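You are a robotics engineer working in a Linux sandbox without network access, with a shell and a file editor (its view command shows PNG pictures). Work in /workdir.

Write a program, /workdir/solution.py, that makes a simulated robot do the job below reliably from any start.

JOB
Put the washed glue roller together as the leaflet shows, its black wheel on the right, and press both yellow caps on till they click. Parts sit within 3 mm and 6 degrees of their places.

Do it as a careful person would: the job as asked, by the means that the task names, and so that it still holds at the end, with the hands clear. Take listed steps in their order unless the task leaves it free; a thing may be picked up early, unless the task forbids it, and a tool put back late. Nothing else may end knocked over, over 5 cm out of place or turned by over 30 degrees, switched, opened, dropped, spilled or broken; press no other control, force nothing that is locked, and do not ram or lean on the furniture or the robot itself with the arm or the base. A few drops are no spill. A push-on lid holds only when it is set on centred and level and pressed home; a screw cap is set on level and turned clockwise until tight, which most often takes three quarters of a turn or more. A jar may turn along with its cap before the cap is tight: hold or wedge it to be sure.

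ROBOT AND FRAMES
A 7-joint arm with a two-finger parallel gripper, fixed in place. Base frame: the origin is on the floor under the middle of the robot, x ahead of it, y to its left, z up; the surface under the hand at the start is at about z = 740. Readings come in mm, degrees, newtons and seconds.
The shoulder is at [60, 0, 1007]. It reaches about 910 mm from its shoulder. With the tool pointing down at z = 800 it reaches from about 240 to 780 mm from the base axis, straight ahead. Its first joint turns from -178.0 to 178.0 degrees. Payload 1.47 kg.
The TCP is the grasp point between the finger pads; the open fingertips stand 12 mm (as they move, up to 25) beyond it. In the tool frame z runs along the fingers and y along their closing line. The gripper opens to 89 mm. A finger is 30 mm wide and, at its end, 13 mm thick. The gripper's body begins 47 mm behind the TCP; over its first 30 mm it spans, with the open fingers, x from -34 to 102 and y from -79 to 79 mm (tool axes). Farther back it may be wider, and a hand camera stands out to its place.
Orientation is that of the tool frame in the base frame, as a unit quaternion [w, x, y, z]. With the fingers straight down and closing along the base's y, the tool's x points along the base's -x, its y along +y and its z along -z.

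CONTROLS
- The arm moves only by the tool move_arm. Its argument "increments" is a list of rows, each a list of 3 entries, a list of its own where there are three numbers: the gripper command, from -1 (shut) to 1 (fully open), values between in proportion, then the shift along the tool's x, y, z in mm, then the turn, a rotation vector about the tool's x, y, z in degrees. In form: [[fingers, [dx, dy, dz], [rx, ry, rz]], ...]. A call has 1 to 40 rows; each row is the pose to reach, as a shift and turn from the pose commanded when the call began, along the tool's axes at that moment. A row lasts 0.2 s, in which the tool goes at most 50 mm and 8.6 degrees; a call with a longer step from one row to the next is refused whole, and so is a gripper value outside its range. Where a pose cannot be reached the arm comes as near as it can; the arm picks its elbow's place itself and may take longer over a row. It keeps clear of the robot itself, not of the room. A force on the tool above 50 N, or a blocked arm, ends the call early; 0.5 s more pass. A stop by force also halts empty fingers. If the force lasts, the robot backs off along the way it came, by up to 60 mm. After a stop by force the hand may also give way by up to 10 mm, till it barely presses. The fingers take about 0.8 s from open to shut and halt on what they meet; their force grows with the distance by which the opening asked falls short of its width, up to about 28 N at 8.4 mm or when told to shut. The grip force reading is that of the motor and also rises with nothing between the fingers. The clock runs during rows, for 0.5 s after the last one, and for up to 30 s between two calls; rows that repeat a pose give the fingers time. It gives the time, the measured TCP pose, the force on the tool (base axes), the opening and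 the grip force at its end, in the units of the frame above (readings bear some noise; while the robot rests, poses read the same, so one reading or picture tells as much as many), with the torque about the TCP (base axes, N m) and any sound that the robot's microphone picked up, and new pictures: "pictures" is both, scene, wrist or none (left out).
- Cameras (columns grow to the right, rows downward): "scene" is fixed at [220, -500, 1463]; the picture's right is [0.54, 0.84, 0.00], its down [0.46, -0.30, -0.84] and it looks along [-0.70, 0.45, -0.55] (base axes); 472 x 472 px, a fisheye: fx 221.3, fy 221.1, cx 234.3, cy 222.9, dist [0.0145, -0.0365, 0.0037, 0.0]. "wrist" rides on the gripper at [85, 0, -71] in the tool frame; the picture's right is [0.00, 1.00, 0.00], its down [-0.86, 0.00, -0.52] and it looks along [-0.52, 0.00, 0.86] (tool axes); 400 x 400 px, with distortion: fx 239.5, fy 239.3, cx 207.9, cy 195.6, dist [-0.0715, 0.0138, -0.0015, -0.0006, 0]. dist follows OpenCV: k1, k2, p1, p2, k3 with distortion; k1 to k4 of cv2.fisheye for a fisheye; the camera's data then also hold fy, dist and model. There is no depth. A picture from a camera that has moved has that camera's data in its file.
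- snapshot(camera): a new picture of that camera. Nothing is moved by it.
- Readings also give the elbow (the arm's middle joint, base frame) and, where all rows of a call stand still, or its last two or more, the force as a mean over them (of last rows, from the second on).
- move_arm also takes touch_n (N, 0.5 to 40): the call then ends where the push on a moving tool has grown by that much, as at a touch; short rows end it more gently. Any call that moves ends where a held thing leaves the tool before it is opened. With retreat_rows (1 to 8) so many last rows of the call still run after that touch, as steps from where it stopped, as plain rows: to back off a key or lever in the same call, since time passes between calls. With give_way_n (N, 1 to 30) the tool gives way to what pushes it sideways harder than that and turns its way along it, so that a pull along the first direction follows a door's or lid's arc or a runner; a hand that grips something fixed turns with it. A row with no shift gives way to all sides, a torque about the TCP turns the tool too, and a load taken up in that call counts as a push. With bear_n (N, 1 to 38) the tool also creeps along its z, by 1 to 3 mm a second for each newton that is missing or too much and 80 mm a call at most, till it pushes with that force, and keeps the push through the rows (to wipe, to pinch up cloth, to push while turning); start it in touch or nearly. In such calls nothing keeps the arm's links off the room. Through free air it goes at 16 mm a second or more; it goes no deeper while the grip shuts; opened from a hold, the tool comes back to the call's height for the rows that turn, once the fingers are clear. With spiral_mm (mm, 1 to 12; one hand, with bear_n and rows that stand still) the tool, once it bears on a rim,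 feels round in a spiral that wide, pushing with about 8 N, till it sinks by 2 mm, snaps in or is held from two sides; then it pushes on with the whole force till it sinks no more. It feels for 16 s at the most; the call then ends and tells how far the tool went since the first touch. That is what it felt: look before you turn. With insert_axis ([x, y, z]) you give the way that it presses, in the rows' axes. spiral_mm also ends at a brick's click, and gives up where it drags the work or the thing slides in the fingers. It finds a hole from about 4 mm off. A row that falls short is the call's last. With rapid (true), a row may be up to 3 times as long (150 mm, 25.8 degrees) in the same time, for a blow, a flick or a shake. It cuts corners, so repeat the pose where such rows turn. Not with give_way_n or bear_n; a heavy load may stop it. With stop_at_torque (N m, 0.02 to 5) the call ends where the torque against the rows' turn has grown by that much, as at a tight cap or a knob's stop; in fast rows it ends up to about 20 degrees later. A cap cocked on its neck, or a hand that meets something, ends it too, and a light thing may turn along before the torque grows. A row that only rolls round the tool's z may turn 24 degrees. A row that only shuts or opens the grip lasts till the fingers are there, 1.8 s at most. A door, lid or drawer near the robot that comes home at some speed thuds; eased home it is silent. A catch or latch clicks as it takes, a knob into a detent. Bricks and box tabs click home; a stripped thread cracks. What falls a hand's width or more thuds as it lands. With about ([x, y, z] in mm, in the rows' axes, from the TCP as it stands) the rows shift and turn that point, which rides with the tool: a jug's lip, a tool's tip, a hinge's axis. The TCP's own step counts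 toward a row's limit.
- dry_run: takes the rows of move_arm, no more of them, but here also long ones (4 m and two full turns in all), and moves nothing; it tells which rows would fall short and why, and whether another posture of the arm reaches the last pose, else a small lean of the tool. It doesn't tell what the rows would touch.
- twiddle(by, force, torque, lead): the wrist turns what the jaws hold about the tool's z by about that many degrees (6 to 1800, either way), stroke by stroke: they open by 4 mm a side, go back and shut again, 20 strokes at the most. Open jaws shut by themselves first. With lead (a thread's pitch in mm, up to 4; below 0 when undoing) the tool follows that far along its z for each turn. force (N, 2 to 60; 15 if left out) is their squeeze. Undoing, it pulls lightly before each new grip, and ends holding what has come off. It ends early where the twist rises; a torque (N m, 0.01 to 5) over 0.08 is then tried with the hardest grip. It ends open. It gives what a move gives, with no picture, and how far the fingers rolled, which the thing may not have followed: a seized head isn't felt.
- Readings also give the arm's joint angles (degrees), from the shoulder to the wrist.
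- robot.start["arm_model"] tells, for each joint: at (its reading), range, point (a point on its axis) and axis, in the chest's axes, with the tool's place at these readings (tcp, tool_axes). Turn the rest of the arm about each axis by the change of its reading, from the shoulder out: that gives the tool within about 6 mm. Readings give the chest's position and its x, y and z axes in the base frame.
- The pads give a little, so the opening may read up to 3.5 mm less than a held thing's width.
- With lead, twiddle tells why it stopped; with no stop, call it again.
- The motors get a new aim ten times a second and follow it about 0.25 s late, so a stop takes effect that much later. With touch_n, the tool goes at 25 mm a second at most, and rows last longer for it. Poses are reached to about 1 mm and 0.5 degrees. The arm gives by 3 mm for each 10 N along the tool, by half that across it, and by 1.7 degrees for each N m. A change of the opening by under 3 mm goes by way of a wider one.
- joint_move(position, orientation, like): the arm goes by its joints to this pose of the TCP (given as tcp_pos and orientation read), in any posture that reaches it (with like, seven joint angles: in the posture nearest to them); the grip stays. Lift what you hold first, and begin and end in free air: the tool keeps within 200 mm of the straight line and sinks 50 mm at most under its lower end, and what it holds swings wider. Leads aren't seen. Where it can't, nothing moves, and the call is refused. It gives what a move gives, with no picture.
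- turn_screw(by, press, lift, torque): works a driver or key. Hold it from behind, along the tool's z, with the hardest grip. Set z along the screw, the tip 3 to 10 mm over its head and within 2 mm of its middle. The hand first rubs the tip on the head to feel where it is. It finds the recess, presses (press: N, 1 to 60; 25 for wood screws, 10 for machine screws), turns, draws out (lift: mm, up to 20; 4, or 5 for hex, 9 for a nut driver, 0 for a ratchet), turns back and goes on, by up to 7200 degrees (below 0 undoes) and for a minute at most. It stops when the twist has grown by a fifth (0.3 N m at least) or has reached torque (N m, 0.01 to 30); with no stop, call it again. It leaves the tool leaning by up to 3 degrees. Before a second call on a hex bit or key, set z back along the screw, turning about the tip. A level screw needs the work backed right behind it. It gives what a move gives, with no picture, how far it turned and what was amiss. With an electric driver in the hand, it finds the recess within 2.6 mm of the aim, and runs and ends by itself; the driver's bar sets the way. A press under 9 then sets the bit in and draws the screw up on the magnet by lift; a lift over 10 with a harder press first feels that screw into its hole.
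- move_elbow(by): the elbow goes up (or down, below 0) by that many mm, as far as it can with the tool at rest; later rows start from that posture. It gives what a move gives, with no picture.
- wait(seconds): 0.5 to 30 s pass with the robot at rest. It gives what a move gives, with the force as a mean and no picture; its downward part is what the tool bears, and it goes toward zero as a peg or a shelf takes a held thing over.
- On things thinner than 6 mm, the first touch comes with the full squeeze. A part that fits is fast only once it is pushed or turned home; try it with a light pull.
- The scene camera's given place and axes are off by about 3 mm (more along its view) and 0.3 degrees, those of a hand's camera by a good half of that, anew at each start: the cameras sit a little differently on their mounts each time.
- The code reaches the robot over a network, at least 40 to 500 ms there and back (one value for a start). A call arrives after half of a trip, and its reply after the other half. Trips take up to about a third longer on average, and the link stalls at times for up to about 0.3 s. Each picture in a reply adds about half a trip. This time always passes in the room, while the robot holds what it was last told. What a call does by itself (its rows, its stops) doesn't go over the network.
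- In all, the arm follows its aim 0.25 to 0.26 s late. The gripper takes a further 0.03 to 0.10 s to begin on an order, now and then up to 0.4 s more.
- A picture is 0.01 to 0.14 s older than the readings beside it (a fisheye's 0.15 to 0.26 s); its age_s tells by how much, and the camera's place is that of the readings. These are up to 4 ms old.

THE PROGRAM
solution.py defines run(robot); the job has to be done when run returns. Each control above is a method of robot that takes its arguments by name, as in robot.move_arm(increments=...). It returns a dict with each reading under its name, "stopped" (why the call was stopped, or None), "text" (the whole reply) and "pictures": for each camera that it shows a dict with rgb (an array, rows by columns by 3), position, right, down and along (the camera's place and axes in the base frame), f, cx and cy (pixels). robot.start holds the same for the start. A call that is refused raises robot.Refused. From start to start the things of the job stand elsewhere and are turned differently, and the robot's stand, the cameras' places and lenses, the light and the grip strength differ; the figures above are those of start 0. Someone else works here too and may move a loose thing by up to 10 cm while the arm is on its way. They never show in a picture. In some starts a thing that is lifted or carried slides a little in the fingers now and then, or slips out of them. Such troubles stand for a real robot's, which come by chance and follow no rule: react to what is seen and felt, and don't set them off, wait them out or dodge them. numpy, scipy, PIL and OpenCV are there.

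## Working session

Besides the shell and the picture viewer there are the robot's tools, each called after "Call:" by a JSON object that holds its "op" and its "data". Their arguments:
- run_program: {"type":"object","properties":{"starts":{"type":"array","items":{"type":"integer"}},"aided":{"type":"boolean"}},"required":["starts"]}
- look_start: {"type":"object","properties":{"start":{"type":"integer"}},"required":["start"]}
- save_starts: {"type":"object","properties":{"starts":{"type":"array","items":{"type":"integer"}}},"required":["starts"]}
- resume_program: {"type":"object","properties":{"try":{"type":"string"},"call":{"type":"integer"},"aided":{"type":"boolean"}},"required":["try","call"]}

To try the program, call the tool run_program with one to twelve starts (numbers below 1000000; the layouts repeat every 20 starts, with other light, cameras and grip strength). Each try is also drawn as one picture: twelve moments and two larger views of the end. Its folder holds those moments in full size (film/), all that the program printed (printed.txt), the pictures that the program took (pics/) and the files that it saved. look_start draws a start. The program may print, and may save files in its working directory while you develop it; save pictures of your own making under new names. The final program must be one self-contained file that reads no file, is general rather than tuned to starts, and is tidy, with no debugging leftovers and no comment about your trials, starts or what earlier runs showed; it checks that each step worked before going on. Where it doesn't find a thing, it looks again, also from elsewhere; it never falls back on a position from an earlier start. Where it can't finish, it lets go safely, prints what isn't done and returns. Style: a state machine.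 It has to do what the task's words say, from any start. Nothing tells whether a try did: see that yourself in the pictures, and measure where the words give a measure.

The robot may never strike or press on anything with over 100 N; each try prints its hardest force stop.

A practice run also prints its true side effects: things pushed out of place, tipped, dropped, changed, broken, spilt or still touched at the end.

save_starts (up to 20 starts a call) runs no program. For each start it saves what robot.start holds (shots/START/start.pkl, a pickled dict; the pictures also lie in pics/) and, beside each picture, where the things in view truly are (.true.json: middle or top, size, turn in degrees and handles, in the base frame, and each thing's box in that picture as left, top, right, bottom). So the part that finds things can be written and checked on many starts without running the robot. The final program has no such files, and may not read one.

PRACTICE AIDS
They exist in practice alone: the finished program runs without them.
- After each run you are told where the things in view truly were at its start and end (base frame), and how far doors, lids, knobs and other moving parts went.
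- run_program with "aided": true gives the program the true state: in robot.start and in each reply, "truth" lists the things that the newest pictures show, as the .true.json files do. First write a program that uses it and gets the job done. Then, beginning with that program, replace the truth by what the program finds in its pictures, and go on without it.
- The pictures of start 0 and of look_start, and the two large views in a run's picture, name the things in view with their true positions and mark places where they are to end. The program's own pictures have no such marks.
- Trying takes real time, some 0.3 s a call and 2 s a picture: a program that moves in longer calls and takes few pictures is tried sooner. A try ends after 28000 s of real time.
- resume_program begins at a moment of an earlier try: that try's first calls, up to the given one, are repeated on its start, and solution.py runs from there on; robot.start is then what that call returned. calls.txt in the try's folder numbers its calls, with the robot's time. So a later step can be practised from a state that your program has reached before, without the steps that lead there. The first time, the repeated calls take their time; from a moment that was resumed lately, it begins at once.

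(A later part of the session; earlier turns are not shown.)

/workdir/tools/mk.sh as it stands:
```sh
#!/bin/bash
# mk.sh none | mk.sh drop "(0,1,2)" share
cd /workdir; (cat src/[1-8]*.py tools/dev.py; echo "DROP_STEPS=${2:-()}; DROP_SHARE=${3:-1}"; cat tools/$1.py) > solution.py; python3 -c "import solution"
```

Call:
{"op": "run_program", "data": {"starts": [319,2019,2163,2104,2181,2152,2067,2106,2007,2092], "aided": true}}

```text
start 319: the program ran to its end; ended at 617 s after 307 calls; force stops 0; side effects: none; picture: runs/058_start319/film.png
truly, at the start (base frame, mm): roller frame middle [258.0, 352.0, 793.0], turned -112.0 degrees; glue trough middle [-13.0, 523.0, 754.0], turned 168.0 degrees; glue wiper middle [473.0, 281.0, 774.0], turned -48.0 degrees; brass roller middle [384.0, 173.0, 778.0], turned -45.0 degrees; rubber roller middle [434.0, 236.0, 774.0], turned -45.0 degrees; feed shelf middle [66.0, 606.0, 745.0], turned -52.0 degrees; bearing cap middle [159.0, 609.0, 750.0], turned -72.0 degrees; bearing cap middle [203.0, 583.0, 750.0], turned 90.0 degrees; roller leaflet middle [458.0, 608.0, 873.0], turned -38.0 degrees
truly, at the end (base frame, mm): roller frame middle [258.0, 352.0, 793.0], turned -112.0 degrees; glue trough middle [269.0, 345.0, 766.0], turned 68.0 degrees; glue wiper middle [292.0, 337.0, 814.0], turned -113.0 degrees; brass roller middle [266.0, 338.0, 796.0], turned -112.0 degrees; rubber roller middle [270.0, 346.0, 828.0], turned 68.0 degrees; feed shelf middle [218.0, 368.0, 811.0], turned -112.0 degrees; bearing cap middle [243.0, 280.0, 849.0], turned -112.0 degrees; bearing cap middle [298.0, 413.0, 849.0], turned 68.0 degrees
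brass roller: it did not go in
The glue roller is put together.

start 2019: the program ran to its end; ended at 648 s after 324 calls; force stops 0; side effects: none; picture: runs/058_start2019/film.png
truly, at the start (base frame, mm): roller frame middle [258.0, 352.0, 793.0], turned -112.0 degrees; glue trough middle [-13.0, 523.0, 754.0], turned 168.0 degrees; glue wiper middle [473.0, 281.0, 774.0], turned -48.0 degrees; brass roller middle [384.0, 173.0, 778.0], turned -45.0 degrees; rubber roller middle [434.0, 236.0, 774.0], turned -45.0 degrees; feed shelf middle [66.0, 606.0, 745.0], turned -52.0 degrees; bearing cap middle [159.0, 609.0, 750.0], turned -72.0 degrees; bearing cap middle [203.0, 583.0, 750.0], turned 90.0 degrees; roller leaflet middle [458.0, 608.0, 873.0], turned -38.0 degrees
truly, at the end (base frame, mm): roller frame middle [258.0, 352.0, 793.0], turned -112.0 degrees; glue trough middle [270.0, 346.0, 766.0], turned 68.0 degrees; glue wiper middle [293.0, 337.0, 814.0], turned -112.0 degrees; brass roller middle [267.0, 339.0, 796.0], turned -112.0 degrees; rubber roller middle [270.0, 347.0, 828.0], turned 68.0 degrees; feed shelf middle [218.0, 368.0, 811.0], turned -112.0 degrees; bearing cap middle [243.0, 280.0, 849.0], turned -112.0 degrees; bearing cap middle [298.0, 413.0, 849.0], turned -112.0 degrees; roller leaflet middle [458.0, 608.0, 873.0], turned -38.0 degrees
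right cap: it slipped out of the fingers
The glue roller is put together.

start 2163: the program ran to its end; ended at 558 s after 310 calls; force stops 0; side effects: none; picture: runs/058_start2163/film.png
truly, at the start (base frame, mm): roller frame middle [357.0, 379.0, 793.0], turned 147.0 degrees; glue trough middle [234.0, 505.0, 754.0], turned -137.0 degrees; glue wiper middle [593.0, 324.0, 774.0], turned -45.0 degrees; brass roller middle [490.0, 208.0, 778.0], turned -45.0 degrees; rubber roller middle [540.0, 271.0, 774.0], turned -45.0 degrees; feed shelf middle [484.0, 478.0, 745.0], turned -39.0 degrees; bearing cap middle [201.0, 598.0, 750.0], turned 2.0 degrees; bearing cap middle [353.0, 550.0, 750.0], turned 27.0 degrees
truly, at the end (base frame, mm): roller frame middle [357.0, 379.0, 793.0], turned 147.0 degrees; glue trough middle [350.0, 369.0, 766.0], turned 147.0 degrees; glue wiper middle [337.0, 348.0, 814.0], turned -33.0 degrees; brass roller middle [342.0, 373.0, 796.0], turned 147.0 degrees; rubber roller middle [350.0, 367.0, 828.0], turned 147.0 degrees; feed shelf middle [381.0, 415.0, 811.0], turned 147.0 degrees; bearing cap middle [410.0, 329.0, 849.0], turned -33.0 degrees; bearing cap middle [289.0, 407.0, 849.0], turned -33.0 degrees; roller leaflet middle [570.0, 652.0, 873.0], turned -36.0 degrees
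wiper: it slipped out of the fingers
wiper: it slipped out of the fingers
The glue roller is put together.

start 2104: the program ran to its end; ended at 586 s after 310 calls; force stops 0; side effects: none; picture: runs/058_start2104/film.png
truly, at the start (base frame, mm): roller frame middle [428.0, 67.0, 793.0], turned -83.0 degrees; glue trough middle [368.0, 325.0, 754.0], turned 163.0 degrees; glue wiper middle [498.0, -190.0, 774.0], turned -90.0 degrees; brass roller middle [344.0, -199.0, 778.0], turned -90.0 degrees; rubber roller middle [424.0, -190.0, 774.0], turned -90.0 degrees; feed shelf middle [512.0, 362.0, 745.0], turned -117.0 degrees; bearing cap middle [473.0, 265.0, 750.0], turned 29.0 degrees; bearing cap middle [539.0, 215.0, 750.0], turned 28.0 degrees
truly, at the end (base frame, mm): roller frame middle [428.0, 67.0, 793.0], turned -83.0 degrees; glue trough middle [441.0, 69.0, 766.0], turned 97.0 degrees; glue wiper middle [465.0, 71.0, 814.0], turned -83.0 degrees; brass roller middle [442.0, 59.0, 796.0], turned -83.0 degrees; rubber roller middle [441.0, 69.0, 828.0], turned -82.0 degrees; feed shelf middle [386.0, 61.0, 811.0], turned 97.0 degrees; bearing cap middle [432.0, 140.0, 849.0], turned -82.0 degrees; bearing cap middle [450.0, -3.0, 849.0], turned 97.0 degrees; roller leaflet middle [705.0, 17.0, 873.0], turned -96.0 degrees
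left cap: it slipped out of the fingers
The glue roller is put together.

start 2181: the program ran to its end; ended at 471 s after 277 calls; force stops 0; side effects: none; picture: runs/058_start2181/film.png
truly, at the start (base frame, mm): roller frame middle [416.0, 96.0, 793.0], turned -80.0 degrees; glue trough middle [335.0, 295.0, 754.0], turned -117.0 degrees; glue wiper middle [458.0, -143.0, 765.0], turned -79.0 degrees; brass roller middle [344.0, -149.0, 778.0], turned -90.0 degrees; rubber roller middle [424.0, -140.0, 774.0], turned -90.0 degrees; feed shelf middle [433.0, 305.0, 745.0], turned -90.0 degrees; bearing cap middle [492.0, 397.0, 750.0], turned 66.0 degrees; bearing cap middle [517.0, 327.0, 750.0], turned 44.0 degrees; roller leaflet middle [664.0, 200.0, 873.0], turned -93.0 degrees
truly, at the end (base frame, mm): roller frame middle [416.0, 96.0, 793.0], turned -80.0 degrees; glue trough middle [430.0, 97.0, 766.0], turned 100.0 degrees; glue wiper middle [453.0, 102.0, 814.0], turned -80.0 degrees; brass roller middle [431.0, 89.0, 796.0], turned -80.0 degrees; rubber roller middle [429.0, 98.0, 828.0], turned -80.0 degrees; feed shelf middle [375.0, 88.0, 811.0], turned 100.0 degrees; bearing cap middle [442.0, 27.0, 849.0], turned 100.0 degrees; bearing cap middle [416.0, 169.0, 849.0], turned 100.0 degrees; roller leaflet middle [664.0, 200.0, 873.0], turned -93.0 degrees
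The glue roller is put together.

start 2152: the program ran to its end; ended at 498 s after 282 calls; force stops 0; side effects: none; picture: runs/058_start2152/film.png
truly, at the start (base frame, mm): roller frame middle [437.0, 76.0, 793.0], turned -34.0 degrees; glue trough middle [332.0, 374.0, 754.0], turned -48.0 degrees; glue wiper middle [498.0, -140.0, 774.0], turned -90.0 degrees; brass roller middle [344.0, -149.0, 778.0], turned -90.0 degrees; rubber roller middle [424.0, -140.0, 774.0], turned -90.0 degrees; feed shelf middle [480.0, 369.0, 745.0], turned 75.0 degrees; bearing cap middle [688.0, 289.0, 750.0], turned 104.0 degrees; bearing cap middle [502.0, 241.0, 750.0], turned 176.0 degrees; roller leaflet middle [679.0, -39.0, 873.0], turned -85.0 degrees
truly, at the end (base frame, mm): roller frame middle [437.0, 76.0, 793.0], turned -34.0 degrees; glue trough middle [444.0, 88.0, 766.0], turned 145.0 degrees; glue wiper middle [459.0, 107.0, 814.0], turned -34.0 degrees; brass roller middle [453.0, 82.0, 796.0], turned -35.0 degrees; rubber roller middle [445.0, 87.0, 828.0], turned -34.0 degrees; feed shelf middle [413.0, 41.0, 811.0], turned -34.0 degrees; bearing cap middle [504.0, 47.0, 849.0], turned 146.0 degrees; bearing cap middle [385.0, 128.0, 849.0], turned 145.0 degrees; roller leaflet middle [679.0, -39.0, 873.0], turned -85.0 degrees
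The glue roller is put together.

start 2067: the program ran to its end; ended at 496 s after 279 calls; force stops 0; side effects: none; picture: runs/058_start2067/film.png
truly, at the start (base frame, mm): roller frame middle [307.0, 409.0, 793.0], turned -31.0 degrees; glue trough middle [85.0, 459.0, 754.0], turned -67.0 degrees; glue wiper middle [522.0, 253.0, 774.0], turned -45.0 degrees; brass roller middle [419.0, 138.0, 778.0], turned -45.0 degrees; rubber roller middle [469.0, 201.0, 774.0], turned -45.0 degrees; feed shelf middle [145.0, 536.0, 745.0], turned -46.0 degrees; bearing cap middle [198.0, 643.0, 750.0], turned 154.0 degrees; bearing cap middle [231.0, 704.0, 750.0], turned -152.0 degrees; roller leaflet middle [534.0, 537.0, 873.0], turned -39.0 degrees
truly, at the end (base frame, mm): roller frame middle [307.0, 409.0, 793.0], turned -31.0 degrees; glue trough middle [314.0, 422.0, 766.0], turned 149.0 degrees; glue wiper middle [327.0, 442.0, 814.0], turned -31.0 degrees; brass roller middle [321.0, 416.0, 796.0], turned -31.0 degrees; rubber roller middle [315.0, 421.0, 828.0], turned -31.0 degrees; feed shelf middle [286.0, 372.0, 811.0], turned 149.0 degrees; bearing cap middle [376.0, 384.0, 849.0], turned 150.0 degrees; bearing cap middle [252.0, 458.0, 849.0], turned 150.0 degrees; roller leaflet middle [534.0, 537.0, 873.0], turned -39.0 degrees
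The glue roller is put together.

start 2106: the program ran to its end; ended at 541 s after 274 calls; force stops 0; side effects: none; picture: runs/058_start2106/film.png
truly, at the start (base frame, mm): roller frame middle [522.0, 122.0, 793.0], turned -2.0 degrees; glue trough middle [471.0, 378.0, 754.0], turned -77.0 degrees; glue wiper middle [606.0, -87.0, 774.0], turned -92.0 degrees; brass roller middle [494.0, -99.0, 778.0], turned -90.0 degrees; rubber roller middle [574.0, -90.0, 774.0], turned -90.0 degrees; feed shelf middle [604.0, 416.0, 745.0], turned -102.0 degrees; bearing cap middle [571.0, 254.0, 750.0], turned 128.0 degrees; letter w block middle [484.0, -409.0, 757.0], turned -88.0 degrees; letter o block middle [548.0, -409.0, 757.0], turned -90.0 degrees; metal spacer middle [612.0, -409.0, 755.0], turned -90.0 degrees; letter e block middle [484.0, -465.0, 757.0], turned -87.0 degrees; letter a block middle [548.0, -465.0, 757.0], turned -90.0 degrees; letter f block middle [612.0, -465.0, 757.0], turned -89.0 degrees; letter e block middle [548.0, -521.0, 757.0], turned -88.0 degrees
truly, at the end (base frame, mm): roller frame middle [522.0, 122.0, 793.0], turned -2.0 degrees; glue trough middle [522.0, 136.0, 766.0], turned 178.0 degrees; glue wiper middle [524.0, 160.0, 814.0], turned -2.0 degrees; brass roller middle [532.0, 136.0, 796.0], turned -2.0 degrees; rubber roller middle [524.0, 135.0, 828.0], turned -2.0 degrees; feed shelf middle [521.0, 79.0, 811.0], turned 178.0 degrees; bearing cap middle [595.0, 133.0, 849.0], turned -2.0 degrees; bearing cap middle [451.0, 139.0, 849.0], turned 178.0 degrees; roller leaflet middle [858.0, 89.0, 873.0], turned -83.0 degrees
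The glue roller is put together.

start 2007: the program ran to its end; ended at 477 s after 285 calls; force stops 0; side effects: none; picture: runs/058_start2007/film.png
truly, at the start (base frame, mm): roller frame middle [307.0, 409.0, 793.0], turned -31.0 degrees; glue trough middle [85.0, 459.0, 754.0], turned -67.0 degrees; glue wiper middle [522.0, 253.0, 774.0], turned -45.0 degrees; brass roller middle [419.0, 138.0, 778.0], turned -45.0 degrees; rubber roller middle [469.0, 201.0, 774.0], turned -45.0 degrees; feed shelf middle [145.0, 536.0, 745.0], turned -46.0 degrees; bearing cap middle [198.0, 643.0, 750.0], turned 154.0 degrees; roller leaflet middle [534.0, 537.0, 873.0], turned -39.0 degrees
truly, at the end (base frame, mm): roller frame middle [307.0, 409.0, 793.0], turned -30.0 degrees; glue trough middle [313.0, 422.0, 766.0], turned 150.0 degrees; glue wiper middle [327.0, 442.0, 814.0], turned -30.0 degrees; brass roller middle [323.0, 417.0, 796.0], turned -30.0 degrees; rubber roller middle [314.0, 421.0, 828.0], turned -30.0 degrees; feed shelf middle [285.0, 372.0, 811.0], turned 150.0 degrees; bearing cap middle [376.0, 385.0, 849.0], turned 149.0 degrees; bearing cap middle [252.0, 458.0, 849.0], turned 149.0 degrees; roller leaflet middle [534.0, 537.0, 873.0], turned -39.0 degrees
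The glue roller is put together.

start 2092: the program ran to its end; ended at 597 s after 286 calls; force stops 0; side effects: none; picture: runs/058_start2092/film.png
truly, at the start (base frame, mm): roller frame middle [437.0, 76.0, 793.0], turned -34.0 degrees; glue trough middle [332.0, 374.0, 754.0], turned -48.0 degrees; glue wiper middle [498.0, -140.0, 774.0], turned -90.0 degrees; brass roller middle [344.0, -149.0, 778.0], turned -90.0 degrees; rubber roller middle [424.0, -140.0, 774.0], turned -90.0 degrees; feed shelf middle [480.0, 369.0, 745.0], turned 75.0 degrees; bearing cap middle [688.0, 289.0, 750.0], turned 104.0 degrees; bearing cap middle [502.0, 241.0, 750.0], turned 176.0 degrees; letter w block middle [334.0, -459.0, 757.0], turned -88.0 degrees; letter o block middle [398.0, -459.0, 757.0], turned -90.0 degrees; metal spacer middle [462.0, -459.0, 755.0], turned -90.0 degrees; letter e block middle [334.0, -515.0, 757.0], turned -87.0 degrees; letter a block middle [398.0, -515.0, 757.0], turned -90.0 degrees; letter f block middle [462.0, -515.0, 757.0], turned -89.0 degrees; letter e block middle [334.0, -571.0, 757.0], turned -94.0 degrees; letter e block middle [398.0, -571.0, 757.0], turned -88.0 degrees
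truly, at the end (base frame, mm): roller frame middle [437.0, 77.0, 793.0], turned -34.0 degrees; glue trough middle [445.0, 88.0, 766.0], turned -34.0 degrees; glue wiper middle [459.0, 108.0, 814.0], turned -35.0 degrees; brass roller middle [452.0, 83.0, 796.0], turned -34.0 degrees; rubber roller middle [445.0, 87.0, 828.0], turned -35.0 degrees; feed shelf middle [412.0, 42.0, 811.0], turned -34.0 degrees; bearing cap middle [385.0, 128.0, 849.0], turned 145.0 degrees; bearing cap middle [504.0, 47.0, 849.0], turned 146.0 degrees; roller leaflet middle [679.0, -39.0, 873.0], turned -85.0 degrees
trough: it slipped out of the fingers
The glue roller is put together.
```

```bash
cd /workdir && cat tools/lg.sh; grep -n -B32 -A26 "did not go in" runs/058_start319/log.txt | cut -c1-190 | sed -e 's/  */ /g' | head -80
```

```text
#!/bin/bash
# lg.sh RUNTAG FROM_REGEX [nlines] [occurrence]
f=$(ls -d /workdir/runs/*$1 | tail -1)/log.txt
awk -v pat="$2" -v occ="${4:-1}" '$0~pat{c++} c>=occ{print}' $f | grep -v "look #" | grep -v "asked=\[0. 0. 0.\] went.*F=.*w=[0-9.]* *$" | sed -e 's/; the command.*//' -e 's/stopped in row [0-9]*: //' -e 's/it sank and bears.*/SANK/' -e "s/'//g" -e 's/  */ /g' -e 's/\[ /[/g' -e 's/ \]/]/g' | cut -c1-170 | head -${3:-40}
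147- fit red [36] moved=[ 0.4 -0.2 1.6 -0. -0. -0.1] sup=0.88/224 cr=0.78 cl=0.37 x=0.86
148- mv t=256.3 {'touch_n': 8} asked=[ -2.1 1.4 -31. ] went=[ -3.8 0.2 -31.8] F=[0.3, 0.6, -3.5] w=39.5 lift=58.9 
149- look #37
150- hand #37 [-0.2 -0.1 1. 0. 0.2 0.1] sup=0.90 cl=0.34
151- fit red [37] moved=[-0.3 -0.4 0.6 -0. -0. -0. ] sup=0.89/213 cr=0.71 cl=0.42 x=0.86
152- mv t=258.9 {'touch_n': 8} asked=[ 0.7 0.3 -0.6] went=[ 1.5 1.2 -1.3] F=[0.5, -0.3, -3.7] w=39.5 lift=57.2 
153- look #38
154- hand #38 [-0.2 -0.1 0.9 -0. 0. 0.2] sup=0.84 cl=0.33
155- fit red [38] moved=[ 0.7 -0.6 0.3 -0. -0. -0.1] sup=0.89/214 cr=0.71 cl=0.42 x=0.85
156- mv t=261.4 {'touch_n': 8} asked=[ 0. -0.3 0.4] went=[-0.1 -0.5 1. ] F=[-0.1, 0.0, -3.9] w=39.5 lift=58.5 
157- look #39
158- hand #39 [-0.3 -0.1 0.9 0. 0. 0.1] sup=0.89 cl=0.34
159- fit red [39] moved=[-0.2 -0.6 0.2 -0. 0. -0. ] sup=0.86/220 cr=0.68 cl=0.41 x=0.81
160- mv t=263.8 {'touch_n': 8} asked=[-1.3 0.1 -0.6] went=[ 1.1 -1.1 -1.3] F=[-0.2, 0.2, -3.8] w=39.5 lift=57.2 
161- look #40
162- hand #40 [-0.2 -0.1 1. 0. 0.1 0.1] sup=0.86 cl=0.34
163- fit red [40] moved=[ 0.8 -0.5 -0.7 -0. 0. 0. ] sup=0.89/213 cr=0.66 cl=0.42 x=0.86
164- mv t=266.8 {'touch_n': 3} asked=[ 0. 0. -12.] went=[-3.2 1.3 -6.4] F=[0.4, -0.3, -2.2] w=39.5 lift=50.7 stopped in row 6: TOUCH; the commanded pos
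165- mv t=268.4 {'touch_n': 8} asked=[ 3.2 -1.3 6.4] went=[ 3.3 -0.5 7.8] F=[-0.1, -0.3, -2.8] w=39.5 lift=58.4 
166- mv t=270.9 {'touch_n': 5, 'give_way_n': 2} asked=[ 0. 0. -12.] went=[-2.5 1.5 -7.9] F=[-1.3, 0.1, -3.5] w=39.5 lift=50.5 stopped in row 9: TOUCH; the commanded pos
167- mv t=272.4 {'touch_n': 8} asked=[ 1.8 -3.8 6.5] went=[ 3.8 -4.9 5.6] F=[0.0, 0.0, -3.4] w=39.5 lift=56.3 
168- mv t=274.3 {'touch_n': 5, 'give_way_n': 2} asked=[ 0. 0. -12.] went=[ 0.1 1.5 -2.3] F=[0.6, 2.3, -3.6] w=39.5 lift=54.0 stopped in row 5: TOUCH; the commanded pos
169- mv t=275.6 {'touch_n': 8} asked=[-0.9 2.6 3.2] went=[-1.1 1.9 4.5] F=[-0.1, 0.3, -3.3] w=39.5 lift=58.5 
170- mv t=278.0 {'touch_n': 5, 'give_way_n': 2} asked=[ 0. 0. -12.] went=[-0.3 1.4 -7.3] F=[-0.6, -0.6, -2.0] w=39.5 lift=51.2 stopped in row 8: TOUCH; the commanded pos
171- mv t=279.5 {'touch_n': 8} asked=[ 1.1 -2.7 6. ] went=[ 0.2 -4.9 7.3] F=[-0.2, 0.1, -2.8] w=39.5 lift=58.5 
172- mv t=281.5 {'touch_n': 5, 'give_way_n': 2} asked=[ 0. 0. -12.] went=[ 0.7 2. -5.2] F=[0.5, 1.9, -3.9] w=39.5 lift=53.4 stopped in row 6: TOUCH; the commanded pos
173- mv t=282.9 {'touch_n': 8} asked=[-2.2 1.2 3.9] went=[-1.3 -0.5 3.9] F=[0.2, -0.3, -3.9] w=39.5 lift=57.2 
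174- mv t=285.1 {'touch_n': 5, 'give_way_n': 2} asked=[ 0. 0. -12.] went=[ 0.8 1.2 -5.2] F=[-0.4, 0.5, -2.8] w=39.5 lift=52.2 stopped in row 7: TOUCH; the commanded pos
175- mv t=286.7 {'touch_n': 8} asked=[-1.6 -2.8 5.2] went=[-4.2 -1.9 4.5] F=[0.4, 0.4, -4.0] w=39.5 lift=56.6 
176- mv t=288.4 {'touch_n': 5, 'give_way_n': 2} asked=[ 0. 0. -12.] went=[ 0.8 0.2 -1.7] F=[-0.1, -1.1, -2.9] w=39.5 lift=54.9 stopped in row 5: TOUCH; the commanded pos
177- mv t=290.0 {'touch_n': 8} asked=[4. 4.5 2.4] went=[5.1 3.9 2.4] F=[-0.5, 0.6, -3.7] w=39.5 lift=57.2 
178- mv t=291.4 {'touch_n': 5, 'give_way_n': 2} asked=[ 0. 0. -12.] went=[-0.4 -0.2 -1.8] F=[-0.2, -1.8, -3.9] w=39.5 lift=55.5 stopped in row 3: TOUCH; the commanded pos
179:!! Trouble('it did not go in')
180-== recover [brass roller] t=291.4 cpu=39 mem=315
181- mv t=294.1 {'give_way_n': 3, 'touch_n': 20} asked=[ 0. 0. 35.1] went=[ 1. 0.9 34.6] F=[0.0, 0.4, -3.5] w=39.5 lift=90.1 
182-== carry [brass roller] t=294.1 cpu=39 mem=315
183-== insert [brass roller] t=296.8 cpu=39 mem=315
184- look #41
185- hand #41 [-0.2 0. 1.1 0. 0.3 0.1] sup=0.94 cl=0.37
186- fit red [41] moved=[ 0.6 -0.2 0.4 -0. 0. -0.1] sup=0.92/215 cr=0.84 cl=0.39 x=0.87
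187- mv t=300.3 {'touch_n': 8} asked=[ 0.8 -0.6 -32.3] went=[ 0.7 -2.4 -33.1] F=[0.7, -1.2, -2.5] w=39.5 lift=57.5 
188- look #42
189- hand #42 [-0.1 -0.1 0.9 0. 0.1 0.1] sup=0.81 cl=0.32
190- fit red [42] moved=[ 0.3 -1.2 0.3 0. -0. -0. ] sup=0.88/208 cr=0.78 cl=0.42 x=0.80
191- mv t=302.7 {'touch_n': 8} asked=[0.5 0.1 0.1] went=[ 0. 1.3 -0.4] F=[0.5, -0.5, -3.1] w=39.5 lift=57.1 
192- look #43
193- hand #43 [-0.2 -0.1 1. 0. 0.1 0.1] sup=0.82 cl=0.32
194- fit red [43] moved=[ 0.3 -0.5 -0.4 -0. -0. -0.1] sup=0.84/217 cr=0.67 cl=0.40 x=0.81
195- mv t=305.1 {'touch_n': 8} asked=[-0.8 -0.3 0.4] went=[0.5 0.9 3. ] F=[-0.2, 0.1, -3.4] w=39.5 lift=60.2 
196- look #44
197- hand #44 [-0.2 -0.1 0.9 0. 0.1 0.1] sup=0.83 cl=0.33
198- fit red [44] moved=[-0. -0.7 0.6 -0. -0. 0. ] sup=0.86/218 cr=0.69 cl=0.41 x=0.79
199- mv t=307.3 {'touch_n': 8} asked=[-0.8 -0.3 -0.8] went=[-1.1 -1.8 -1.4] F=[-0.7, -0.1, -4.2] w=39.5 lift=58.6 
200- look #45
201- hand #45 [-0.1 -0.1 0.9 0. 0.1 0.1] sup=0.82 cl=0.33
202- fit red [45] moved=[ 0.3 -1. 0. 0. -0. -0. ] sup=0.87/209 cr=0.69 cl=0.42 x=0.79
203- mv t=309.8 {'touch_n': 8} asked=[ 0.2 0.9 -0.2] went=[ 1. 1.6 -1.1] F=[0.4, 0.2, -3.5] w=39.5 lift=57.3 
204- look #46
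205- hand #46 [-0.1 -0.1 0.9 0. 0.1 0.1] sup=0.81 cl=0.33
```

```bash
cd /workdir && cat src/45_plan.py src/50_arm.py
```

```text
# ---------------------------------------------------------------- planning

UPPER_ARM, FOREARM, FOREARM_DROOP, WRIST_OFFSET, HAND_LENGTH = 297.7, 351.2, 12.75, 76.0, 247.0
WRIST_RADIUS = 70.0
LET_GO = 5.0        # how much wider than a part the fingers open to leave it
TILTS = (0, 6, -6, 12, -12, 18, -18, 24, -24, 30, -30, 37, -37, 45, -45, 53, -53, 60, -60)

# A grasp as planned: the tool's pose, the part's pose in the hand, where it is to go, how far above
# that it is let go, how wide its faces are apart, and how much wider the fingers open on the way in.
Plan = collections.namedtuple("Plan", "tool hold goal drop width spare cost")
NO_PLAN = Plan(None, None, None, 0, 0, 0, np.inf)


def lean_of(tool):
    return float(np.degrees(np.arccos(np.clip(-tool[2, 2], -1, 1))))


def wrist_of(tool):
    """The wrist's place from the shoulder with the elbow up, and how far the hand is bent down there."""
    along = tool[:3, 2]
    flange = tool[:3, 3] - HAND_LENGTH * along - SHOULDER
    outward = unit(flange * (1, 1, 0))
    forearm, bend = outward, 90.0
    for _ in range(3):
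        wrist = flange - np.sign(bend) * WRIST_OFFSET * unit(forearm - (forearm @ along) * along)
        span = norm(wrist)
        inner = np.arccos(np.clip((FOREARM ** 2 + span ** 2 - UPPER_ARM ** 2) / (2 * FOREARM * span), -1, 1))
        pitch = np.arcsin(wrist[2] / span) - inner - np.radians(FOREARM_DROOP)
        forearm = np.cos(pitch) * outward + np.sin(pitch) * Z
        bend = np.degrees(pitch - np.arctan2(along[2], along @ outward))
    return wrist, bend


def strain(tool):
    """How awkward a pose is for the arm; infinite where it is out of reach."""
    wrist, bend = wrist_of(tool)
    roll = abs(wrap(yaw_and_lean(tool)[0] - azimuth(tool[:3, 3])))
    if norm(wrist[:2]) < 130 or not 225 < norm(wrist) < 640 or roll > 160:
        return np.inf
    return max(0, (roll - 100) / 40) ** 2 + max(0, (norm(wrist) - 605) / 25) ** 2 + min(max(0, (15 - bend) / 10), 4)


@functools.cache
def hand_points(opening):
    """Points on the fingers, on the front of the hand and on the rest of it."""
    shape = gripper_shape(opening)
    fine, medium, coarse = shape.skin(3.0), shape.skin(6.0), shape.skin(12.0)
    return fine[fine[:, 2] > -17], medium[(medium[:, 2] <= -17) & (medium[:, 2] > -78)], coarse[coarse[:, 2] <= -78]


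def gap_to(things, points, limit):
    """How near the points come to the things, up to a limit."""
    return min((thing.shape.clearance(apply(inverse(thing.pose), points), limit) for thing in things), default=limit)


def room_for(tools, opening, things, limit=5.0, load=None):
    """The least clearance, up to a limit, of wrist, hand and load at these poses; below 0 also in the table."""
    wrists = SHOULDER + np.reshape([wrist_of(tool)[0] for tool in tools], (-1, 3))
    least = gap_to([t for t in things if t.shape is LEAFLET], wrists, limit + WRIST_RADIUS) - WRIST_RADIUS
    clouds = [(points, points.mean(0), norm(points - points.mean(0)).max())
              for points in (*hand_points(round(opening)), load) if points is not None]
    for tool, (points, middle, radius) in itertools.product(tools, clouds):
        least = min(least, 20 * ((points @ tool[2, :3]).min() + tool[2, 3] - TABLE))
        for thing in things:
            relative = inverse(thing.pose) @ tool
            low, high = thing.shape.bounds
            centre = apply(relative, middle)
            if least > 0 and norm(centre - np.clip(centre, low, high)) < radius + limit:
                least = min(least, thing.shape.clearance(apply(relative, points), limit))
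        if least <= 0:
            break
    return least


def closings(part):
    """The lines along which the fingers may close on a part, each with its grip and the hand's tilts about it."""
    for grip in part.shape.grips:
        yield part.pose[:3, grip.axis], grip, TILTS
        for roll in (12, -12, 22, -22) if part.shape.rolls else ():
            yield (part.pose @ turn(x=roll))[:3, grip.axis], grip._replace(cost=grip.cost + 2), TILTS[:5]


def grasps(part):
    """All ways to set the fingers on a part as it lies: the tool's pose, the width and a cost."""
    across, back = np.meshgrid(np.linspace(-15, 15, 31), np.linspace(-30, 0, 31))
    for closing, grip, tilts in closings(part):
        if abs(closing[2]) > 0.65:
            continue
        down = unit(closing[2] * closing - Z)
        for tilt, (j, sink) in itertools.product(tilts, enumerate(grip.sinks)):
            cosine, sine, _ = direction(tilt)
            depth = back * cosine - across * sine
            touching = depth > depth.max() - sink - grip.rise
            offset = (-(across * cosine + back * sine)[touching].mean(), 0, sink - depth.max())
            for sign, (i, anchor) in itertools.product((1, -1), enumerate(grip.anchors)):
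                upright = pose(apply(part.pose, anchor), np.c_[sign * np.cross(closing, down), sign * closing, down])
                tool = upright @ shift(*offset) @ turn(y=tilt) @ shift(z=-reach_of_tips(grip.width))
                yield tool, grip.width, grip.cost + 0.3 * i + 0.5 * j + 2 * (part.shape.rolls and sink < 5)


def way_in(tool, width, part, things):
    """What it costs the hand to get to a grasp and lift off, the spare opening that it takes, and how far
    it keeps to one side, for the closing fingers to push the part over."""
    best = (np.inf, 0, 0)
    if room_for([tool], width, things) < -2.5 or room_for([tool], width + 6, [part]) <= 1:
        return best
    for aside, spares in ((0, (20, 14, 9)), (3.5, (9,)), (-3.5, (9,))):
        at = tool @ shift(y=aside)
        least = room_for([shift(z=up) @ at for up in (0, 15, 40)], width, things) if best[0] > 2 else 0
        for spare in spares if least > 1 else ():
            approach = [at @ shift(z=-back) for back in (0, 8, 20, 45)]
            room = min(least, room_for(approach, min(width + spare, 89), things))
            if room > 1:
                best = min(best, (0.08 * (20 - spare) + 0.5 * max(0, 4 - room) + 0.3 * abs(aside), spare, aside))
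            if room >= min(least, 4):
                break
    return best


def way_out(tool, width, things, drops):
    """What it costs the hand to let go at that pose and leave, and the drop that it takes."""
    best = (np.inf, 0)
    for drop in sorted(drops, reverse=True):
        at = shift(z=drop) @ tool
        room = room_for([at @ shift(z=-back) for back in (0, 15)], width + LET_GO, things, 3.0)
        if room < 0.3:
            break
        best = min(best, (0.12 * drop + 0.4 * (3 - room), drop))
    retreat = [shift(z=best[1] + up) @ tool for up in (10, 25, 50)]
    if best[0] < np.inf and room_for(retreat, width + LET_GO, things) < 0.3:
        return np.inf, 0
    return best


def effort(tool, shunned):
    """What it costs the arm to come to a pose from behind; more where it has failed before."""
    repeats = sum(norm(untwist(inverse(other) @ tool)) < 20 for other in shunned)
    return (lean_of(tool) / 25) ** 2 + strain(tool) + strain(tool @ shift(z=-70)) + 4 * repeats


def plan_move(part, goals, things, drops, shunned):
    """The best grasp that takes a part to one of the goals, each a pose with a cost.

    Where there is none, the plan's cost is infinite.
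    """
    options = []
    for tool, width, cost in grasps(part):
        cost += effort(tool, shunned)
        hold = inverse(part.pose) @ tool
        for goal, extra in goals if cost < np.inf else ():
            lean = lean_of(goal @ hold)
            if lean < 62:
                options.append((cost + extra + (lean / 16) ** 2, tool, width, goal, goal @ hold))
    best, entries, patience = NO_PLAN, {}, 150
    for cost, tool, width, goal, end in sorted(options, key=lambda option: option[0]):
        patience -= best is not NO_PLAN
        if cost > best.cost or not patience:
            break
        if id(tool) not in entries:
            entries[id(tool)] = way_in(tool, width, part, things)
        entry, spare, aside = entries[id(tool)]
        if cost + entry < best.cost:
            cost += strain(end) + strain(shift(z=100) @ end) / 2
        if cost + entry < best.cost:
            leaving, drop = way_out(end, width, things, drops)
            cost += entry + leaving
            if cost < best.cost:
                best = Plan(tool @ shift(y=aside), inverse(tool) @ part.pose, goal, drop, width, spare, cost)
    return best


def fingertip_poses(spots, things, shunned):
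    """The poses in which the shut fingertips have room to bear on one of the spots, the easiest first."""
    options = []
    leans = [0 * Z] + [lean * direction(side) for lean in (15, 30, 45, 58) for side in range(0, 360, 20)]
    for lean, yaw in itertools.product(leans, range(0, 360, 45)):
        tips = apply(hand((0, 0, 0), yaw, lean), hand_points(0)[0])
        lowest = tips[tips[:, 2] < tips[:, 2].min() + 1].mean(0)
        for i, spot in enumerate(spots):
            tool = hand(spot - lowest, yaw, lean)
            cost = effort(tool, shunned) + 2 * bool(i)
            room = room_for([tool @ shift(z=-back) for back in (0, 20, 45)], 0, things) if cost < np.inf else 0
            if room > 1.5:
                options.append((cost - room, tool))
    return [tool for _, tool in sorted(options, key=lambda option: option[0])]


def plan_drag(part, pulls, things, shunned):
    """Where to bear on a part's top, and which of the pulls then draws it into the open; None if none does."""
    points = apply(shift(z=2) @ part.pose, part.shape.shell)
    top = points[points[:, 2] > points[:, 2].max() - 2] - 2 * Z
    middle = top.mean(0)
    ends = top[[pick((top - middle) @ axis) for axis in part.pose[:3, :3].T if abs(axis[2]) < 0.7
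                for pick in (np.argmin, np.argmax)]]
    tools = fingertip_poses([middle, *(0.4 * middle + 0.6 * ends)], things, shunned)
    least = min(0, gap_to(things, points, 1.0)) - 0.5
    for pull in sorted(pulls, key=lambda p: awkwardness(middle + p) / 4 - gap_to(things, points + p, 40.0)):
        stages = np.linspace(pull / 6, pull, 6)
        for tool in tools[:40] if all(gap_to(things, points + stage, 1.0) > least for stage in stages) else ():
            if strain(shift(*pull) @ tool) < np.inf and room_for([shift(*s) @ tool for s in stages], 0, things) > 1.5:
                return tool, pull
    return None


def bottom_of(shape, at):
    return apply(at, shape.shell)[:, 2].min()


def likenesses(shape, at):
    """The poses in which a shape looks the same as at that one."""
    rolls = range(-40, 41, 10) if shape.rolls else (0,)
    return [at @ twin @ turn(x=roll) for twin in shape.twins for roll in rolls]


def levelled(shape, at):
    """The same pose, a roller being rolled so that its y lies level."""
    if not shape.rolls or abs(at[2, 0]) > 0.95:
        return at
    y = unit(np.cross(Z, at[:3, 0]))
    return pose(at[:3, 3], np.c_[at[:3, 0], y, np.cross(at[:3, 0], y)])


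def viewpoint(target, yaw, distance, slant):
    """The tool pose whose camera looks at the target, so far off the vertical, from the heading yaw."""
    tool = hand((0, 0, 0), yaw) @ turn(y=31.2 - slant)
    camera = tool @ CAMERA_IN_TOOL
    return shift(*(target - distance * camera[:3, 2] - camera[:3, 3])) @ tool


def viewpoints(target, distance, count, things, blinds, taken=()):
    """Clear tool poses that show the target past the blinds from different sides."""
    ring = target + np.array([15 * direction(angle) + 8 * Z for angle in range(0, 360, 60)])
    options = []
    for roll, slant, farther in itertools.product(range(-135, 136, 30), (31, 16, 0, -15), (0, 50, 110)):
        tool = viewpoint(target, azimuth(target) + roll, distance + farther, slant)
        cost = strain(tool) + (31 - slant) / 30 + farther / 50 + abs(roll) / 200
        if cost < np.inf:
            eye = (tool @ CAMERA_IN_TOOL)[:3, 3]
            hidden = np.any([np.zeros(len(ring))] + [blind.hides(eye, ring, 1.0) for blind in blinds], 0)
            options.append((cost + 6 * hidden.mean(), unit(target - eye), tool))
    chosen, sights = [], [unit(target - view.camera[:3, 3]) for view in taken]
    while options and len(chosen) < count:
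        options.sort(key=lambda o: o[0] + 6 * sum(max(0, 0.75 - norm(o[1] - sight)) for sight in sights))
        _, sight, tool = options.pop(0)
        if room_for([tool], 89, things, 20.0) > 15:
            chosen.append(tool)
            sights.append(sight)
    return sorted(chosen, key=lambda tool: wrap(yaw_and_lean(tool)[0] - azimuth(target)))


# ---------------------------------------------------------------- moving

HEADROOM = 135.0        # over the table, for whatever the arm swings across it


def polar(tool):
    """Azimuth, radius, height, roll and lean of the tool, as seen from the shoulder."""
    angle = azimuth(tool[:3, 3])
    roll, lean = yaw_and_lean(turn(z=-angle) @ tool)
    return np.r_[angle, norm((tool[:3, 3] - SHOULDER)[:2]), tool[2, 3], roll, lean[:2]]


def from_polar(p):
    return shift(*SHOULDER[:2]) @ turn(z=p[0]) @ hand((p[1], 0, p[2]), p[3], (*p[4:], 0))


def way(start, goal, step=40.0, last_joint=0.0):
    """Poses a row apart that swing round the shoulder, the wrist rolling the way it has room for."""
    a, b = polar(start), polar(goal)
    roll = wrap(b[3] - a[3])
    a[3] = b[3] - roll if abs(roll) < 20 else wrap(a[3] + last_joint) - last_joint
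    rough = [from_polar(p) for p in np.linspace(a, b, 7)]
    moves = np.array([untwist(inverse(p) @ q) for p, q in zip(rough, rough[1:])])
    count = 1 + int(6 * max(norm(moves[:, :3]).max() / step, norm(moves[:, 3:]).max() / 7.5))
    return [from_polar(p) for p in np.linspace(a, b, count + 1)[1:]]


def raised(tool, height, pull=0.0):
    """The tool at that height or more, pulled toward the shoulder and kept within easy reach."""
    p = polar(tool)
    p[1:3] = max(p[1] - pull, min(p[1], 330)), max(p[2], height)
    for _ in range(30):
        span = norm(wrist_of(from_polar(p))[0])
        p[1] += 8 * (int(span < 235) - int(span > 630))
    return from_polar(p)


def route(start, goal, opening, things, load=None):
    """The stops of the lowest way up, across and down that has room; None if there is none."""
    points = np.vstack([hand_points(round(opening))[0]] + ([] if load is None else [load]))
    floor = TABLE + HEADROOM - min((points @ tool[2, :3]).min() for tool in (start, goal))
    best = (0.0, None)
    for higher, pull in sorted(itertools.product((0, 60, 130, 190), (0, 50, 120)), key=sum):
        up, over = (raised(tool, floor + higher, pull) for tool in (start, goal))
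        room = room_for(way(up, over, 25.0), opening, things, 20.0, load)
        if room > best[0]:
            legs = way(start, up, 20.0)[1:] + way(over, goal, 20.0)[:-1]
            room = min(room, max(1, 5 * room_for(legs, opening, things, 4.0, load)))
        if room > best[0]:
            best = (room, [up, over, goal])
        if room >= 20:
            break
    return best[1]


class Arm:
    """The robot. Each move is worked out from the measured pose, so errors do not add up."""

    def __init__(self, robot):
        self.robot, self.reading = robot, robot.start
        self.grip = 1.0
        self.mount = np.zeros(6)
        self.latched = False    # whether the last that was heard of a catch was its taking

    @property
    def tool(self):
        w, x, y, z = self.reading["orientation"]
        return pose(self.reading["tcp_pos"], Rotation.from_quat([x, y, z, w]).as_matrix())

    @property
    def opening(self):
        return self.reading["gripper_width"]

    def follow(self, start, poses, **options):
        """Go through the poses, one to a row. Returns why the arm stopped early, or None."""
        while poses:
            batch, poses = poses[:20], poses[20:]
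            steps = [untwist(inverse(start) @ p) for p in batch]
            rows = [[self.grip, step[:3].tolist(), step[3:].tolist()] for step in steps]
            self.reading = self.robot.move_arm(increments=rows, **options)
            for sound in re.findall("snap|click|pop", str(self.reading.get("heard"))):
                self.latched = sound != "pop"
            if self.reading["stopped"] or "out of reach" in self.reading["text"]:
                return self.reading["stopped"] or "out of reach"
            start = batch[-1]
        return None

    def go(self, goal, step=40.0, start=None, **options):
        start = self.tool if start is None else start
        return self.follow(start, way(start, goal, step, self.reading["joint angles"][6]) + [goal], **options)

    def stay(self, rows, **options):
        return self.follow(self.tool, [self.tool] * rows, **options)

    def open_to(self, opening):
        self.grip = float(np.clip(opening / 44.5 - 1, -1, 1))
        self.stay(3)

    def look(self, load=None):
        picture = self.robot.snapshot(camera="wrist")["pictures"]["wrist"]
        return View(picture, self.tool[:3, 3], self.opening, self.mount, load)
```

```bash
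cd /workdir && cat tools/drop.py; tools/mk.sh drop "(0,2,3,4,5,6)" 0.35
```

```text
# ---- practice only: let parts fall during the carry, to exercise the recovery
import zlib
DROPS=None
_carry=Assembly.carry
def _c(self):
    global DROPS
    k=STEPS.index(self.step)
    if DROPS is None:
        g=np.random.default_rng(zlib.crc32(self.frame.pose.tobytes())); DROPS=set(g.choice(DROP_STEPS[1:],DROP_STEPS[0],replace=False).tolist()); say('  WILL DROP',DROPS)
    if k in DROPS:
        DROPS.discard(k); rng=np.random.default_rng(zlib.crc32(self.frame.pose.tobytes())+k)
        goal=shift(z=max(self.step.gates[0]+12,TABLE+HEADROOM-10-bottom_of(self.step.shape,self.plan.goal)))@self.plan.goal@inverse(self.hold)
        stops=route(self.arm.tool,goal,self.arm.opening,self.things(),apply(self.hold,self.step.shape.shell))
        rows=[]; a=self.arm.tool
        for b in stops: rows+=way(a,b,40.,self.arm.reading['joint angles'][6]); a=b
        j=int(rng.integers(0,max(1,int(len(rows)*DROP_SHARE)))); say(f'  DROP at row {j}/{len(rows)}',rows[j][:3,3].round())
        start=self.arm.tool
        if j: self.arm.follow(start,rows[:j]); start=rows[j-1]
        self.arm.grip=(self.arm.opening+12)/44.5-1; self.arm.follow(start,rows[j:j+2]); self.arm.open_to(0); self.check_hold()
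    return _carry(self)
Assembly.carry=_c
```

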